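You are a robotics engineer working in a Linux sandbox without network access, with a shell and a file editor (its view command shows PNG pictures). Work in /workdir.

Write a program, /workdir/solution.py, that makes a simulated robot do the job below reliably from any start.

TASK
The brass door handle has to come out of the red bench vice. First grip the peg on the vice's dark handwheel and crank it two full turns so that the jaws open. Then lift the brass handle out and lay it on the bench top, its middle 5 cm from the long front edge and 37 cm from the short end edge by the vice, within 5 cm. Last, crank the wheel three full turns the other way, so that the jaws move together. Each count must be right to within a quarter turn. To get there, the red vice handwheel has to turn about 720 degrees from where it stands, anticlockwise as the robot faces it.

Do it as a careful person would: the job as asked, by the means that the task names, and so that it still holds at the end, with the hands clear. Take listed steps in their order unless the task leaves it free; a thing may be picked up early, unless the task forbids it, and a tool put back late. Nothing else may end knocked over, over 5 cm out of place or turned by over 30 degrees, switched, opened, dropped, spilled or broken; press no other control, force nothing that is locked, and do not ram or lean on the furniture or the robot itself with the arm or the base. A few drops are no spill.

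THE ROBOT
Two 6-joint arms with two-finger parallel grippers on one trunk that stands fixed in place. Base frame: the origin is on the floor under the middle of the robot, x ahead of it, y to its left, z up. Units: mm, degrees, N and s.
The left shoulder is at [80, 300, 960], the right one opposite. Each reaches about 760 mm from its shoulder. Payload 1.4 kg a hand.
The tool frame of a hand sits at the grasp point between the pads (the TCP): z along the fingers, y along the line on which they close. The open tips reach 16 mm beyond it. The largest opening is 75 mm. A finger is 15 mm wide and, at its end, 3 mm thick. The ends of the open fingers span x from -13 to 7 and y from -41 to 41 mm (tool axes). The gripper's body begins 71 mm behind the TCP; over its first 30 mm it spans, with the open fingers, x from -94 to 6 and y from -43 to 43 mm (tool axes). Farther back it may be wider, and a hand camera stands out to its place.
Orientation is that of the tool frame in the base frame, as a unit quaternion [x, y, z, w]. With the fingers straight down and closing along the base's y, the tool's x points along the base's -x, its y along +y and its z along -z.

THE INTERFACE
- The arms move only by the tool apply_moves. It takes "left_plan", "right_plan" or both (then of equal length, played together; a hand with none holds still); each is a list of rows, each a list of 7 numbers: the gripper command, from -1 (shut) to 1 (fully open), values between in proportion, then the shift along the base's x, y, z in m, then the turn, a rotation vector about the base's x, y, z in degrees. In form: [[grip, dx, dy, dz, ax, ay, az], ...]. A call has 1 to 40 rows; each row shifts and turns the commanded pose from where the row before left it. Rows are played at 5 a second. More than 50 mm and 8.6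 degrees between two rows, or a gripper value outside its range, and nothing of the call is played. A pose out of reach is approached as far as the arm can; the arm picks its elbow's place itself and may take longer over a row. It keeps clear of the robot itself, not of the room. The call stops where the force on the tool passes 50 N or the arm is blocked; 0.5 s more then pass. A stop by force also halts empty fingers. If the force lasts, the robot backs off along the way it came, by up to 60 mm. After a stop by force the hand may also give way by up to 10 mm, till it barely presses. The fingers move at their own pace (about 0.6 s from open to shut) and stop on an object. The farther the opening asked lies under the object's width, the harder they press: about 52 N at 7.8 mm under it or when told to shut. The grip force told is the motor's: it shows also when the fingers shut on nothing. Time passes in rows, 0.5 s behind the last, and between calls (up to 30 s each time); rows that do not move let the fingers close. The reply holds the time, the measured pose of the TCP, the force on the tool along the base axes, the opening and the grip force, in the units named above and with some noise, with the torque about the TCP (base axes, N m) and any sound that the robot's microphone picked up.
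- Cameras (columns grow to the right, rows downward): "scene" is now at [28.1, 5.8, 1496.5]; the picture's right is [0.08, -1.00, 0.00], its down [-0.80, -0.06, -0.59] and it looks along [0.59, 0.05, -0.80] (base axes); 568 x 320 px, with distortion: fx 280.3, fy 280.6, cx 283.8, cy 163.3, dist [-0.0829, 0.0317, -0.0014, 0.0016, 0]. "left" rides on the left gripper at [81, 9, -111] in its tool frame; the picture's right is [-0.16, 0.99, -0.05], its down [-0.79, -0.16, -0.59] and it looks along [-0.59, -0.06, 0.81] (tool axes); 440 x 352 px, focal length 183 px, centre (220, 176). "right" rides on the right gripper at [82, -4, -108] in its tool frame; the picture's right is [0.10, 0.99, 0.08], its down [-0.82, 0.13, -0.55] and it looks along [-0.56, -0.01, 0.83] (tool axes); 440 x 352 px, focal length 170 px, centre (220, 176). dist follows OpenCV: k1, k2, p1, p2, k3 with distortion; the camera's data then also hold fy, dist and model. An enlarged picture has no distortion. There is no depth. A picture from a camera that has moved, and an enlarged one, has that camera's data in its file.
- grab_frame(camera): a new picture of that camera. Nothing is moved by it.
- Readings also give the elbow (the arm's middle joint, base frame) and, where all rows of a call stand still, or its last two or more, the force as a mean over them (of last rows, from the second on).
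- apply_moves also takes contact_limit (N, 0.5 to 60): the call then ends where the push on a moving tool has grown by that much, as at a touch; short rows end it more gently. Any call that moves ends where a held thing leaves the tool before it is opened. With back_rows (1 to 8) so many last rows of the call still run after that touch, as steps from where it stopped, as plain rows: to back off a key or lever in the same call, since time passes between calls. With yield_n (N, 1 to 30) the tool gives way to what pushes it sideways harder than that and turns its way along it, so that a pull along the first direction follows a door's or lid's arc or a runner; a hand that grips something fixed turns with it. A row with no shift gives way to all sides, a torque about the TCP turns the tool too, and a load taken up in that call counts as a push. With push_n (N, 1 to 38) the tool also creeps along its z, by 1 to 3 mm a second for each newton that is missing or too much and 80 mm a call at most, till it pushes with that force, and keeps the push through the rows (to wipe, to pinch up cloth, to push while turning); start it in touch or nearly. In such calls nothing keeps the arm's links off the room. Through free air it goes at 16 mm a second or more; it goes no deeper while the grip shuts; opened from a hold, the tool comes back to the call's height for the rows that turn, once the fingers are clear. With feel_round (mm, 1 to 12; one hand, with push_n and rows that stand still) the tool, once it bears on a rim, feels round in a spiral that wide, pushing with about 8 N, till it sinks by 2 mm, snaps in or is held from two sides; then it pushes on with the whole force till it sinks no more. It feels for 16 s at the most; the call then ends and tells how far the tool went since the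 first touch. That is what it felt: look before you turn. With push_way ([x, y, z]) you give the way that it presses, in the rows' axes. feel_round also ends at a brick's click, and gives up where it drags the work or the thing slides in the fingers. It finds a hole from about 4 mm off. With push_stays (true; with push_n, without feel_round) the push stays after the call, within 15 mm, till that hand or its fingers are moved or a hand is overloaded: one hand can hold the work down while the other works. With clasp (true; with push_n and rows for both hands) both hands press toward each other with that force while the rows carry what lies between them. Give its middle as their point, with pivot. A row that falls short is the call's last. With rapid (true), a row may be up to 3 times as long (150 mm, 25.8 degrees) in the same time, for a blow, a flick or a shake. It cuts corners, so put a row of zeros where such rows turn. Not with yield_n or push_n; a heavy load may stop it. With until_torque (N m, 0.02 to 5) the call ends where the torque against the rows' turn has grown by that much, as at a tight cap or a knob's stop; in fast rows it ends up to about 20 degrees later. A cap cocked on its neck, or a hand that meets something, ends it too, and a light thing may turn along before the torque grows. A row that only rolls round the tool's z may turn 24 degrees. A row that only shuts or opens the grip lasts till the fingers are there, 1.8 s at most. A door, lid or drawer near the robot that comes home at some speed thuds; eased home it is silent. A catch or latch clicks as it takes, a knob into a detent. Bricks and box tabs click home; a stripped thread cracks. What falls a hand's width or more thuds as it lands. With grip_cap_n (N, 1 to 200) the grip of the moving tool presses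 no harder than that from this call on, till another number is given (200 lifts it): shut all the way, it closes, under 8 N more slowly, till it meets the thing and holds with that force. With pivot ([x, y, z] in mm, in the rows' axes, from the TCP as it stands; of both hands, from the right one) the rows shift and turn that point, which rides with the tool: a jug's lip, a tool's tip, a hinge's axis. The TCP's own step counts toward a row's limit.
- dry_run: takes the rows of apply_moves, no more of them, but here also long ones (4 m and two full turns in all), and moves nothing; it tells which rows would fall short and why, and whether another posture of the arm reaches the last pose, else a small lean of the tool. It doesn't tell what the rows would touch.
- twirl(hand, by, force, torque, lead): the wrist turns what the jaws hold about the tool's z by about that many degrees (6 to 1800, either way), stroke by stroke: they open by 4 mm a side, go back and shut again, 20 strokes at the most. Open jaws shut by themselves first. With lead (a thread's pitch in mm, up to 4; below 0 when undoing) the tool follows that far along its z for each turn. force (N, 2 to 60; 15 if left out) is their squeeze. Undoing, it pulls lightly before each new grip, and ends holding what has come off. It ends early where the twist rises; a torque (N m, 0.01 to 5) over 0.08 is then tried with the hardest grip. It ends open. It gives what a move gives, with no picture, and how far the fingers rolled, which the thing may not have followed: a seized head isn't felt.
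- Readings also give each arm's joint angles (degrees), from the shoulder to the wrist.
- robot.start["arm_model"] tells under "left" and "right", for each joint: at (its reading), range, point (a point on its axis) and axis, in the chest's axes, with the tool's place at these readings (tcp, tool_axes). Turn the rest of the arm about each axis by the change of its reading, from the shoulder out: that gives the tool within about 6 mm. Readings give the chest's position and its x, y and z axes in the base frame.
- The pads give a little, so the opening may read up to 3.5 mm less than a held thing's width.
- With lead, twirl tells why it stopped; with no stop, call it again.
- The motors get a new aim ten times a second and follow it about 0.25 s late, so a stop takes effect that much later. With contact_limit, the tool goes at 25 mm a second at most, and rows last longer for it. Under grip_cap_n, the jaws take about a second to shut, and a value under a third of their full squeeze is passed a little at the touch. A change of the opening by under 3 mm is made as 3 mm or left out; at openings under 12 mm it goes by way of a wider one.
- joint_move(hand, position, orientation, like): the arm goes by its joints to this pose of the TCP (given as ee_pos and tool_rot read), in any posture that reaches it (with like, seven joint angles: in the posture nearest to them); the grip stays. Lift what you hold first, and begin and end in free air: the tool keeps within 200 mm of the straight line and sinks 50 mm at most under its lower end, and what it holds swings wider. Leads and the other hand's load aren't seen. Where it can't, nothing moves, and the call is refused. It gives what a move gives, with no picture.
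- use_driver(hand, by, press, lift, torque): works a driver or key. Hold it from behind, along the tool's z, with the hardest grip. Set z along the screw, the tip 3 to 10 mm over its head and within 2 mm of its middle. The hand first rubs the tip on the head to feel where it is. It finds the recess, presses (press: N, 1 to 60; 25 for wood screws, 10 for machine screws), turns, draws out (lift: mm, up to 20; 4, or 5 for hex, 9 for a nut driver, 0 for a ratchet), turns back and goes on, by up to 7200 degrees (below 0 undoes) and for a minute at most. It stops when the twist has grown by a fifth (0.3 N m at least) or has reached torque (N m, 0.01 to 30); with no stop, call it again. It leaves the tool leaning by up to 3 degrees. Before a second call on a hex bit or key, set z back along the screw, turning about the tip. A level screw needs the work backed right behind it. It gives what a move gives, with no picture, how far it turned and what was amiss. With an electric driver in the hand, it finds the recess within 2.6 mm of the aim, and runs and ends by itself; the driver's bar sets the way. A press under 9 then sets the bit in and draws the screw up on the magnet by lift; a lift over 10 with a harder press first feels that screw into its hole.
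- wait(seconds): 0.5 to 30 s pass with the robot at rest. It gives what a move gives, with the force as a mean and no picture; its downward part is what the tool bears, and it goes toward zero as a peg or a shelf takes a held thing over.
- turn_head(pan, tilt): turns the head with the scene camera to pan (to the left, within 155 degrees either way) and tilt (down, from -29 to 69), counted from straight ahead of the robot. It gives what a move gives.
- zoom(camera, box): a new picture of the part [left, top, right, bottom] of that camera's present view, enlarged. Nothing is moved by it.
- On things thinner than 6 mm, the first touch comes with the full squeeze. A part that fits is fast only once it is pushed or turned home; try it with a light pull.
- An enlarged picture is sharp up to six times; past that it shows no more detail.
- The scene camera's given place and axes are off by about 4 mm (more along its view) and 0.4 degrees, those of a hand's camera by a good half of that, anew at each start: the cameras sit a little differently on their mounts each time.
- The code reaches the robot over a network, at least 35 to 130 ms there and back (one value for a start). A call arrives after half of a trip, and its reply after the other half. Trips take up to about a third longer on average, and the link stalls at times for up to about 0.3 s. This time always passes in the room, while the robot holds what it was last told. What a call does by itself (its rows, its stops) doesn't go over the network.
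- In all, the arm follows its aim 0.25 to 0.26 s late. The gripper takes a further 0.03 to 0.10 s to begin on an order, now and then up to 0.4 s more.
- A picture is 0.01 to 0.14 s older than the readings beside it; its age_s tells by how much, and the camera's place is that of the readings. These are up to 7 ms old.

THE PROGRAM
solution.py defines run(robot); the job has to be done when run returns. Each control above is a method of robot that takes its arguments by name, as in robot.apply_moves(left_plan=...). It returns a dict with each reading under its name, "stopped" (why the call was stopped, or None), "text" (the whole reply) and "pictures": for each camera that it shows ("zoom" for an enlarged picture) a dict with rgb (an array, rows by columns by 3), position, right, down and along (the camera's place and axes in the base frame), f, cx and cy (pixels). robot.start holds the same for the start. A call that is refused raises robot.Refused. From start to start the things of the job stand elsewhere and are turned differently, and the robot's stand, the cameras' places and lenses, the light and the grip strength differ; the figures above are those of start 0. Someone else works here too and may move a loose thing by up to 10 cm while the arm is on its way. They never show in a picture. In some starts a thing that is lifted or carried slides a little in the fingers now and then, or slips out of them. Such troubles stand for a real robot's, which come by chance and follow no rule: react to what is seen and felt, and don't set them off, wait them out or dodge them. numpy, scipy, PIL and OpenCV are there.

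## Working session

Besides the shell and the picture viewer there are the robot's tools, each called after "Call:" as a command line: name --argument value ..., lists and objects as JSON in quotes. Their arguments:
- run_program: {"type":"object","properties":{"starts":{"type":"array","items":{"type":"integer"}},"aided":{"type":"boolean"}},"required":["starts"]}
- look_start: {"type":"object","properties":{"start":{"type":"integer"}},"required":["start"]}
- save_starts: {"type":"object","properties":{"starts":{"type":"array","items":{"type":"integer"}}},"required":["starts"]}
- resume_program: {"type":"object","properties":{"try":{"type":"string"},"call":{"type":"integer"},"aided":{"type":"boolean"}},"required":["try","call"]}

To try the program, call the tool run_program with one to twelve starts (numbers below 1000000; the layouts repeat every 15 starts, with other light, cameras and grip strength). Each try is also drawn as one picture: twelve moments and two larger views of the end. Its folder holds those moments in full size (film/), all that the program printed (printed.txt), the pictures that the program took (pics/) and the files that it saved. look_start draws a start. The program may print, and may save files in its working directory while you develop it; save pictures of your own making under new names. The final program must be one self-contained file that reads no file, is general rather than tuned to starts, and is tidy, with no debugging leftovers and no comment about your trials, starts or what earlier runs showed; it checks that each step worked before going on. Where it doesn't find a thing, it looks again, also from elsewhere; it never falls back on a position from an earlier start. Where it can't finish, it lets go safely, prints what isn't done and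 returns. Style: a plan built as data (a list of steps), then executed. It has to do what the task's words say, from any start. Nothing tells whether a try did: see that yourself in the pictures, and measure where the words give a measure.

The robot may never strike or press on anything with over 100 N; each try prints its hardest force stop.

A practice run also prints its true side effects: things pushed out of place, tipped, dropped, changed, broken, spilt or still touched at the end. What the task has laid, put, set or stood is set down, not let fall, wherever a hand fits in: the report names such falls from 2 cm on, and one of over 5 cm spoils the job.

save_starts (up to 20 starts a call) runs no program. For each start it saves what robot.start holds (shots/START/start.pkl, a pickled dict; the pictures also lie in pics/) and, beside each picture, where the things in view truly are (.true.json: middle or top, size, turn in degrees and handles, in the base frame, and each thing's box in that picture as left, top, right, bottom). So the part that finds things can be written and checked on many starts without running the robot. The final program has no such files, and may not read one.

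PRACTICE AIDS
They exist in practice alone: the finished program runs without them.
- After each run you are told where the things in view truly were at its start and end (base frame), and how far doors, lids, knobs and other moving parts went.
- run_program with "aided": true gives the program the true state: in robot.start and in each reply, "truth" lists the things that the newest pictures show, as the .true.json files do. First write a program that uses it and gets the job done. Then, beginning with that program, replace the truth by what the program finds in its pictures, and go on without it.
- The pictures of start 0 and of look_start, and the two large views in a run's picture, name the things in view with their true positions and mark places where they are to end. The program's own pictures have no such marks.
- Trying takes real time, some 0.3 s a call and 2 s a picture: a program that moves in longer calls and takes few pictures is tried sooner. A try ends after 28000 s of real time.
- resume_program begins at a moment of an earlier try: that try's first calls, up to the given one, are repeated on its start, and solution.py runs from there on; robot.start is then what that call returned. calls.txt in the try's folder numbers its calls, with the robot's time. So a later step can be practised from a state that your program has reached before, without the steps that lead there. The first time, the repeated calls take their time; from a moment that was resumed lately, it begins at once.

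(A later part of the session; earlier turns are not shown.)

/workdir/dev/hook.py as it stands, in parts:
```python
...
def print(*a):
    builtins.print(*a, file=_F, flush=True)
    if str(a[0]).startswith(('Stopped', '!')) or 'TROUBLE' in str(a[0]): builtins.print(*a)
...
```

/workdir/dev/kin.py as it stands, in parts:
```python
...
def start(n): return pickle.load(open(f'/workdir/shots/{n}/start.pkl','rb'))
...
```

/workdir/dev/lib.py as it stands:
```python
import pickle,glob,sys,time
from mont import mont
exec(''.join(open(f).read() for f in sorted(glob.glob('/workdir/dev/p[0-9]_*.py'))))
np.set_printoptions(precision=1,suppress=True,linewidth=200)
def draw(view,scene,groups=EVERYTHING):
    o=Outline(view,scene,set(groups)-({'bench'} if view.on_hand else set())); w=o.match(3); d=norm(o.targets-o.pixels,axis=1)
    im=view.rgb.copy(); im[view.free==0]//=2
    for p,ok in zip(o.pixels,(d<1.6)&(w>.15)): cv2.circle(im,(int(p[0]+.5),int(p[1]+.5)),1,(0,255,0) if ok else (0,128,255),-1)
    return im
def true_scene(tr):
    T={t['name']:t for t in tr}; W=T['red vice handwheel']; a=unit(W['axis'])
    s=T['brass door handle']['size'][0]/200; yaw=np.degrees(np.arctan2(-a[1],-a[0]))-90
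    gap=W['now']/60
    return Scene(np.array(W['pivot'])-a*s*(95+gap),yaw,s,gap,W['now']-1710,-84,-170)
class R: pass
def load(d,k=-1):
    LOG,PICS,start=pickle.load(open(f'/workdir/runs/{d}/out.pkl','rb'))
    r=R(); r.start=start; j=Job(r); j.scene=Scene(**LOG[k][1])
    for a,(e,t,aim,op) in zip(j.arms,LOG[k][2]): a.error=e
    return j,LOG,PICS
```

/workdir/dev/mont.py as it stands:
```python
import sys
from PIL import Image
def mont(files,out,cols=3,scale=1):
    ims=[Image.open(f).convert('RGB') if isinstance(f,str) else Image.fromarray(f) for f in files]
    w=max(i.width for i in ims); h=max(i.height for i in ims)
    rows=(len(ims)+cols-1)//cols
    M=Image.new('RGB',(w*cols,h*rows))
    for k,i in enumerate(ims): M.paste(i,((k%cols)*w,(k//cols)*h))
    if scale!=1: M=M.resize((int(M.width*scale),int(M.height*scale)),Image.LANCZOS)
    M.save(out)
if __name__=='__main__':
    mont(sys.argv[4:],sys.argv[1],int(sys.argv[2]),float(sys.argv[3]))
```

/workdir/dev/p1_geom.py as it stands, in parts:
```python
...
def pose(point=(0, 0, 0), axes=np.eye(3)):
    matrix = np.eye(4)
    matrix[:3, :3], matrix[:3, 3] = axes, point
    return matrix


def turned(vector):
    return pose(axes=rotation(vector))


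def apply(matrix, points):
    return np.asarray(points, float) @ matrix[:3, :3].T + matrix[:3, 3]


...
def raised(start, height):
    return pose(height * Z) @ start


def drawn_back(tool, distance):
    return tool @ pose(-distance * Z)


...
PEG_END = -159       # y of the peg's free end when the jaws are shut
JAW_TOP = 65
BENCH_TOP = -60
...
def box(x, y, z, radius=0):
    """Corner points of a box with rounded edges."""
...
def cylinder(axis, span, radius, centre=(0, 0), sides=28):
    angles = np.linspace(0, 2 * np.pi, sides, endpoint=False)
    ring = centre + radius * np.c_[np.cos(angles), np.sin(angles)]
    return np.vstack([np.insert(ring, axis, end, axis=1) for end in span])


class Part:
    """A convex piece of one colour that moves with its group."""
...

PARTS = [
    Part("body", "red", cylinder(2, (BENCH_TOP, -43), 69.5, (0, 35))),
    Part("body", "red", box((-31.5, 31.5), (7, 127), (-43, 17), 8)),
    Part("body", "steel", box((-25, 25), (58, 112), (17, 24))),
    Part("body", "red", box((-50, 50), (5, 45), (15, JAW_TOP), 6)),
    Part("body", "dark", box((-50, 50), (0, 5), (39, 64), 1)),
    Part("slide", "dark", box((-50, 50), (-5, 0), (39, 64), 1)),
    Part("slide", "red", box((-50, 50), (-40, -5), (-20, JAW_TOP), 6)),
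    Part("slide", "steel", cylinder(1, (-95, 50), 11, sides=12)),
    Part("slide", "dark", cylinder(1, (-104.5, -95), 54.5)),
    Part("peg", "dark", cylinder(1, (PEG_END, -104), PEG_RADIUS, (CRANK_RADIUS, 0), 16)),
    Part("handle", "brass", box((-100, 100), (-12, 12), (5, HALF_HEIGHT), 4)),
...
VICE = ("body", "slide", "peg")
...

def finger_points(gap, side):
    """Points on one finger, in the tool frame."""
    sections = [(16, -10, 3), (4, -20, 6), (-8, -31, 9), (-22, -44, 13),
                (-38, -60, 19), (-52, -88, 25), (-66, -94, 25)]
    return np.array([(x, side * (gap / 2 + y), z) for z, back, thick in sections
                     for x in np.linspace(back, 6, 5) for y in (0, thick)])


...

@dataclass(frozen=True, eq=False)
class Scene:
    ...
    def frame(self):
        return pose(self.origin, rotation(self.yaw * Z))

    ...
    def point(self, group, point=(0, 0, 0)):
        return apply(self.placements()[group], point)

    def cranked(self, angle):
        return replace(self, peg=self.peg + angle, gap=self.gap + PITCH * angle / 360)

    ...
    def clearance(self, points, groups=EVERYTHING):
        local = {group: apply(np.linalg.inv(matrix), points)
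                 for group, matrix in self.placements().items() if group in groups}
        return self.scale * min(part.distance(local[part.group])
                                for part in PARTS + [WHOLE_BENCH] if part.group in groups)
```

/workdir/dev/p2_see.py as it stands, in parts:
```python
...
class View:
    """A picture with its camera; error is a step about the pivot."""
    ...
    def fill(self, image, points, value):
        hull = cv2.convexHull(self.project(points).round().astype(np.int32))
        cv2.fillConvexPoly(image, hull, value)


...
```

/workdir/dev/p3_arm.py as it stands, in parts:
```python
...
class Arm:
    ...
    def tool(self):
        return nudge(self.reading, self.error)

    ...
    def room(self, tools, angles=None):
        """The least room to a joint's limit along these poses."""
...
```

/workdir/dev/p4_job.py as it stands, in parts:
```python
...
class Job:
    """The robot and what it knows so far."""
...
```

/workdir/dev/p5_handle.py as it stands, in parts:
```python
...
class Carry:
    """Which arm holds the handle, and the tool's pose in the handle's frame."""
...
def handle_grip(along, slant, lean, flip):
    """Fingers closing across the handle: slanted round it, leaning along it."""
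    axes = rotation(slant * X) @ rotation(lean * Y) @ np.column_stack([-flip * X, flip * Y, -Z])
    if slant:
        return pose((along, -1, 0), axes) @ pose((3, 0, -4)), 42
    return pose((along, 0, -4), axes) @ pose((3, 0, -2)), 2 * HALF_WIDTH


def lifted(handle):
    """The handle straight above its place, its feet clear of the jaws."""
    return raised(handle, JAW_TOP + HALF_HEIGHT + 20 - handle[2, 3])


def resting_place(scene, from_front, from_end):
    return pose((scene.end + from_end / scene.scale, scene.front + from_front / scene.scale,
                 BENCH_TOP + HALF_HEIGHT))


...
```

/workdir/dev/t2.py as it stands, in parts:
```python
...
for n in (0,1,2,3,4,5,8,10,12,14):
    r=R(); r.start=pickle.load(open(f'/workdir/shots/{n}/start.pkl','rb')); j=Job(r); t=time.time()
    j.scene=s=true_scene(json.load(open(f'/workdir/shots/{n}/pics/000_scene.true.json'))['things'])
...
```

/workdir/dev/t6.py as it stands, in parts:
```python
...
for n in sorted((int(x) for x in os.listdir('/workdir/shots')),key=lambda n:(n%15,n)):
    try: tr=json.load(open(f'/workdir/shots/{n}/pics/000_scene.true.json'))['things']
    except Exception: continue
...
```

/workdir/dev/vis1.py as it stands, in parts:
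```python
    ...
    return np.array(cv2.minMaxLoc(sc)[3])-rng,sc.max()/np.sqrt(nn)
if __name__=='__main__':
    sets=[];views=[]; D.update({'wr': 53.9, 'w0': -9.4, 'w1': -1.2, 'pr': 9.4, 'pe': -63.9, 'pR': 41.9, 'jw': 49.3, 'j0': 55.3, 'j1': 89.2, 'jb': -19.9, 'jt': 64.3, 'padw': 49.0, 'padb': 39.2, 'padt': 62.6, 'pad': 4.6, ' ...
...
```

View /tmp/a.png

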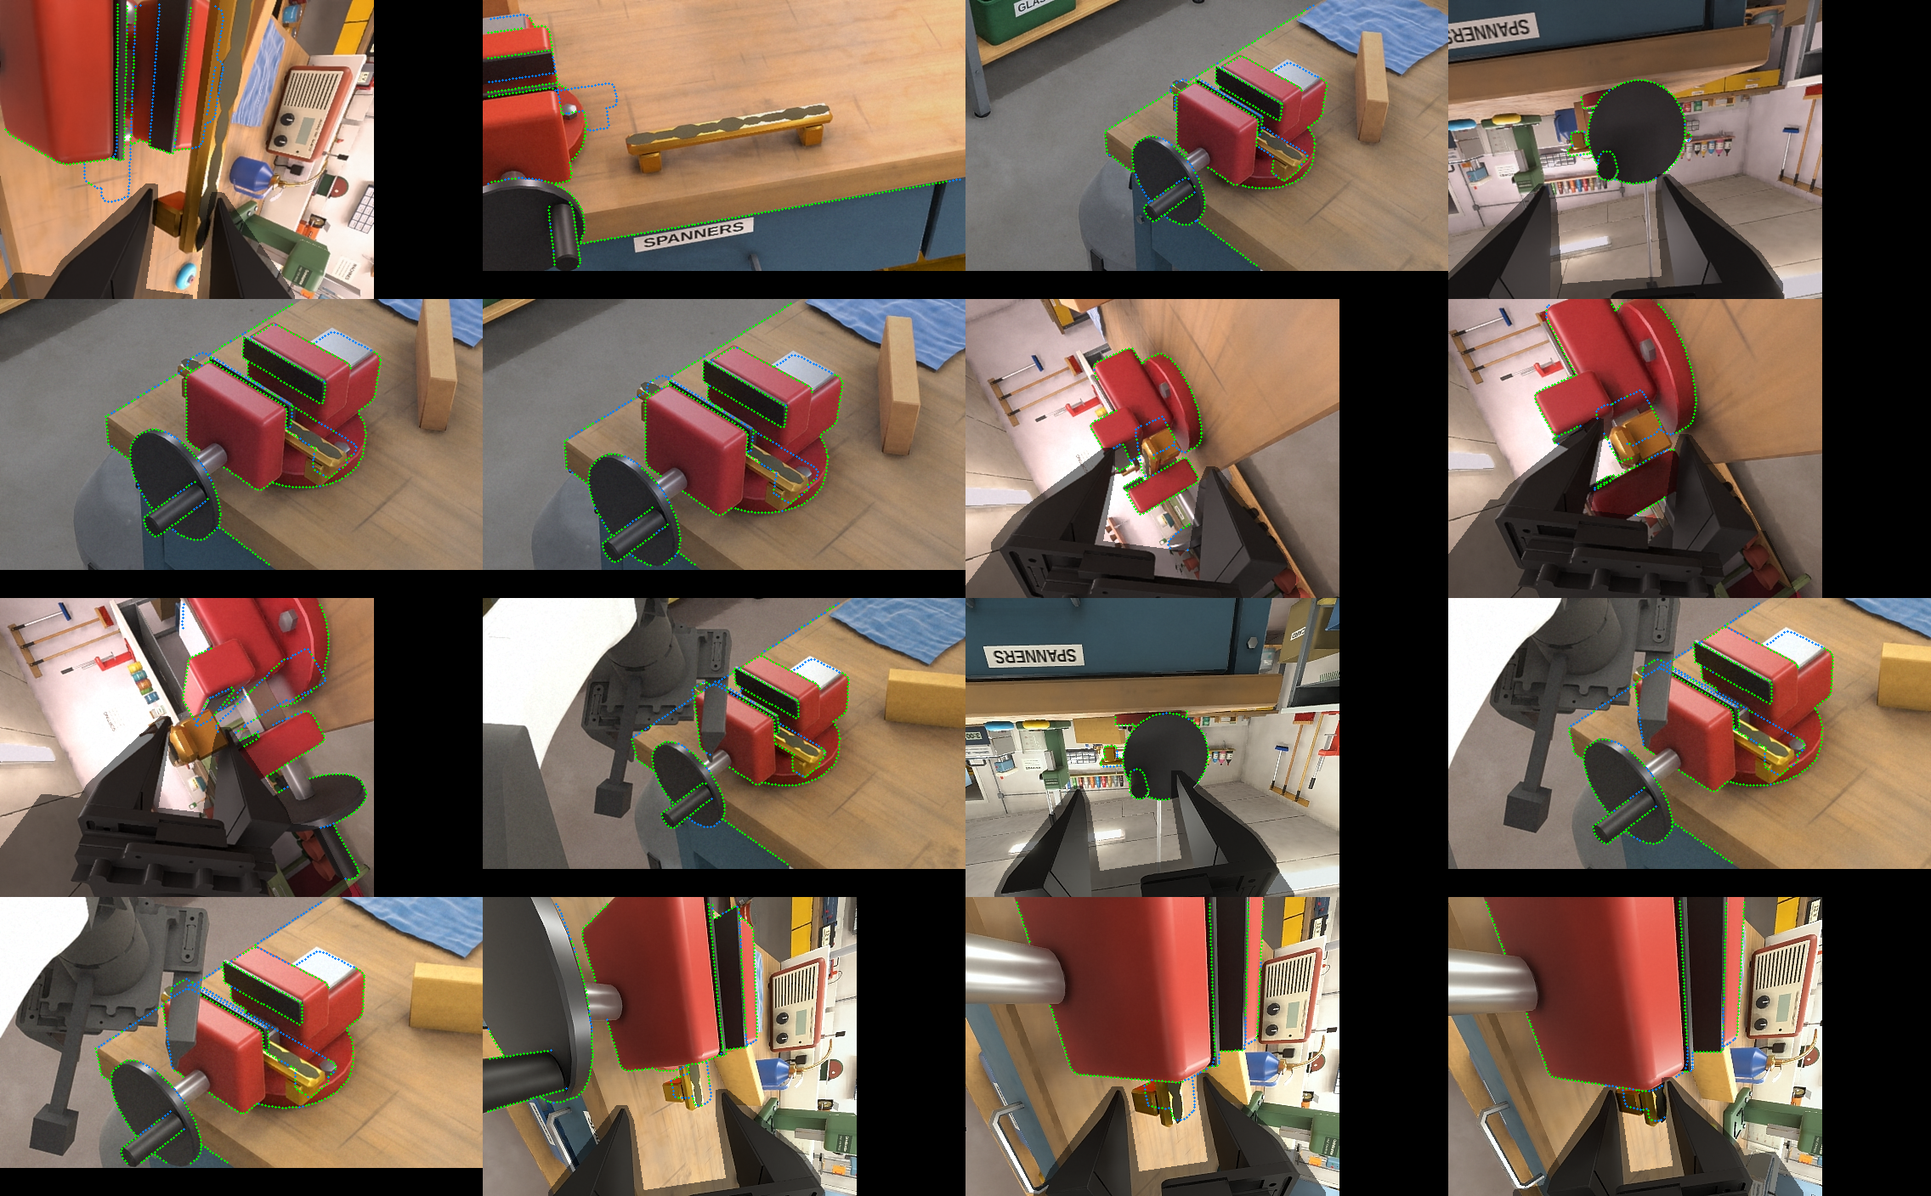

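```bash
cd /workdir/dev; python3 - <<'E'
s=open('p1_geom.py').read()
a=s.index('PARTS = ['); b=s.index('    Part("peg"')
s=s[:a]+'''PARTS = [
    Part("body", "red", cylinder(2, (BENCH_TOP, -42.5), 70, (0, 35))),
    Part("body", "red", box((-34, 34), (7, 126), (-42.5, 23), 8)),
    Part("body", "steel", box((-25, 25), (58, 112), (23, 28))),
    Part("body", "red", box((-50, 50), (4.5, 46), (12.5, 64), 6)),
    Part("body", "dark", box((-50, 50), (0, 4.5), (40, 64.5), 1)),
    Part("slide", "dark", box((-50, 50), (-4.5, 0), (40, 64.5), 1)),
    Part("slide", "red", box((-50, 50), (-39, -4), (-20.5, JAW_TOP), 6)),
    Part("slide", "steel", cylinder(1, (-96, 50), 11, sides=12)),
    Part("slide", "dark", cylinder(1, (-104.5, -96), 54.7)),
'''+s[b:]
s=s.replace("JAW_TOP = 65","JAW_TOP = 66")
a=s.index('def finger_points'); b=s.index('@dataclass(frozen')
s=s[:a]+'''def grid(x, y, z, spacing=12):
    """Points that fill a box."""
    lines = [np.linspace(low, high, int((high - low) / spacing) + 2) for low, high in (x, y, z)]
    return np.array(list(itertools.product(*lines)))


def finger_points(gap, side):
    """Points on one finger, in the tool frame."""
    lengths, backs, thicknesses = (-70, -52, -38, 16), (-94, -88, -60, -10), (25, 25, 19, 3)
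    return np.array([(x, side * (gap / 2 + y), z) for z in np.linspace(-70, 16, 11)
                     for x in np.linspace(np.interp(z, lengths, backs), 6, 8)
                     for y in (0, np.interp(z, lengths, thicknesses))])


def hand_points(gap):
    """Points on the fingers, the palm, the wrist and the camera on its stalk."""
    palm = grid((-94, 6), (-43, 43), (-90, -71), 20)
    wrist = cylinder(2, (-115, -140, -170, -205), 36, (-44, 0), 10)
    stalk = np.linspace((0, 0, -111), (70, 0, -111), 6)
    camera = grid((68, 95), (-18, 18), (-124, -97), 20)
    return np.vstack([finger_points(gap, -1), finger_points(gap, 1), palm, wrist, stalk, camera])


'''+s[b:]
open('p1_geom.py','w').write(s)
s=open('lib.py').read()
s=s.replace("gap=W['now']/60","gap=W['now']/60+1.5").replace("(95+gap)","(93.5+gap)")
open('lib.py','w').write(s)
E
cat > t3.py <<'E'
from lib import *
import json
def job(n):
    r=R(); r.start=pickle.load(open(f'/workdir/shots/{n}/start.pkl','rb')); j=Job(r)
    s=true_scene(json.load(open(f'/workdir/shots/{n}/pics/000_scene.true.json'))['things'])
    j.scene=replace(s.cranked(720),handle=pose((0,-33,10))); return j
def about(h,along,v): return pose(apply(h,along*X))@turned(v)@pose(-apply(h,along*X))@h
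if __name__=='__main__':
  NS=(0,5,10,1,2,3,4,7,8,12,14)
  J=[job(n) for n in NS]; s=J[0].scene; goal=resting_place(s,50,370)
  print(NS)
  for along,flip in ((80,-1),(80,1)):
   for slant in (0,45,53):
    for lean in range(-20,76,5):
        c=Carry(None,*handle_grip(along,slant,lean,flip)); hand=hand_points(c.width+16); shut=hand_points(c.width)
        mid=pose((0,-21,10)); way=[about(raised(mid,h),along,-p*Y) for h,p in ((10,6),(28,10),(46,10),(95,0))]
        g=about(raised(goal,6),along,-2*Y-(12 if slant else 0)*X)
        t0,t1=c.tool(s,s.handle),c.tool(s,g); nf=2*len(finger_points(1,1))
        cl=np.array([min(s.clearance(apply(drawn_back(t0,d),hand),VICE+('bench',)) for d in (0,20,40,70)),min(s.clearance(apply(c.tool(s,h),shut),VICE) for h in way),s.clearance(apply(t1,shut[shut[:,2]<-30]),('bench',)),s.clearance(apply(t1,shut),('bench',))])
        if cl[:3].min()<2: continue
        o=[]
        for j in J:
            tools=[c.tool(j.scene,h) for h in (s.handle,*way,lifted(goal),g)]
            rr=[(a.room([drawn_back(tools[0],70),*tools]),a.side[0]) for a in j.arms]; m=max(rr); o.append('%s%2d'%(m[1],m[0]) if m[0]>0 else ' - ')
        if set(o)!={' - '}: print(along,flip,slant,lean,cl.round(),*o)
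E
python3 t3.py
```

```text
(0, 5, 10, 1, 2, 3, 4, 7, 8, 12, 14)
80 -1 0 50 [15. 15. 12.  3.]  -   -   -   -   -   -   -   -   -  r27  - 
80 -1 45 35 [ 4.  6. 26. -2.]  -   -   -  r37  -   -   -   -   -  r40 l 2
80 -1 45 40 [11. 10. 24. -2.]  -   -   -  r42 r23 r20  -  r 5 r20 r36  - 
80 -1 45 45 [17. 15. 20. -2.]  -   -   -  r39 r36 r35 r22 r27 r35 r33  - 
80 -1 45 50 [16. 14. 10. -2.]  -   -  r 5 r36 r44 r42 r35 r37 r44 r30  - 
80 -1 53 40 [ 3. 10. 17. -4.] r25 r14 r28 r37 r38 r37 r26 r31 r37 r31  - 
80 -1 53 45 [11. 14. 15. -4.] r23 r21 r29 r34 r43 r41 r38 r40 r42 r28  - 
80 -1 53 50 [16. 15.  9. -4.] r21 r26 r27 r31 r40 r38 r42 r45 r39 r25  - 
80 1 45 -5 [15. 11. 34. -1.]  -   -   -   -   -   -   -   -   -   -  l 7
80 1 45 0 [20. 16. 35. -0.]  -   -   -   -   -   -   -   -   -   -  l11
80 1 45 5 [19. 18. 33. -0.]  -   -   -   -   -   -   -   -   -   -  l15
80 1 45 10 [20. 18. 29. -1.]  -   -   -   -   -   -   -   -   -   -  l18
80 1 45 15 [19. 17. 24. -1.]  -   -   -   -   -   -   -   -   -   -  l20
80 1 45 20 [18. 16. 20. -1.]  -   -   -   -   -   -   -   -   -   -  l21
80 1 45 25 [17. 15. 15. -1.]  -   -   -   -   -   -   -   -   -   -  l23
80 1 45 30 [16. 14.  7. -1.]  -   -   -   -   -   -   -   -   -   -  l25
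80 1 53 -10 [ 5.  6. 25. -3.]  -   -   -   -   -   -   -   -   -   -  l 3
80 1 53 -5 [ 8. 12. 26. -2.]  -   -   -   -   -   -   -   -   -   -  l 8
80 1 53 0 [10. 14. 27. -2.]  -   -   -   -   -   -   -   -   -   -  l12
80 1 53 5 [ 7. 16. 26. -2.] r11  -  r 5  -   -   -   -   -   -   -  l15
80 1 53 10 [11. 13. 22. -2.] r13  -  r 9  -   -   -   -   -   -   -  l19
80 1 53 15 [16. 16. 18. -3.] r15  -  r11  -   -   -   -   -   -   -  l21
80 1 53 20 [19. 15. 14. -3.] r16 r 6 r12  -   -   -   -   -   -   -  l22
80 1 53 25 [18. 14.  8. -3.] r17 r 8 r13  -   -   -   -   -   -   -  l24
```

```bash
cd /workdir/dev; cat > t9.py <<'E'
from lib import *
ims=[]
for d,k in (('010_start0',104),('010_start1',99),('010_start14',93)):
    j,LOG,PICS=load(d)
    v=[View(p['zoom']) for n,p,*_ in PICS if n==k][0]
    L=np.log(v.smooth+8); bench=np.zeros(v.free.shape,np.uint8); v.fill(bench,j.scene.point('bench',box((0,720),(0,300),(BENCH_TOP,BENCH_TOP))),1)
    D=L-np.median(L[bench>0],axis=0); print(np.median(v.smooth[bench>0],axis=0))
    g=D[...,1]-0.7*D[...,0]-0.3*D[...,2]
    f=lambda a:np.uint8(np.dstack([np.clip(a,0,1)*255]*3))
    ims+=[v.rgb,f(v.colours['brass']),f(g/0.25)]
mont(ims,'/tmp/a.png',3,.9)
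E
python3 t9.py
```

```text
[209.8 158.7 119.8]
[154.8 129.9 103.5]
[220.4 179.7 132.7]
```

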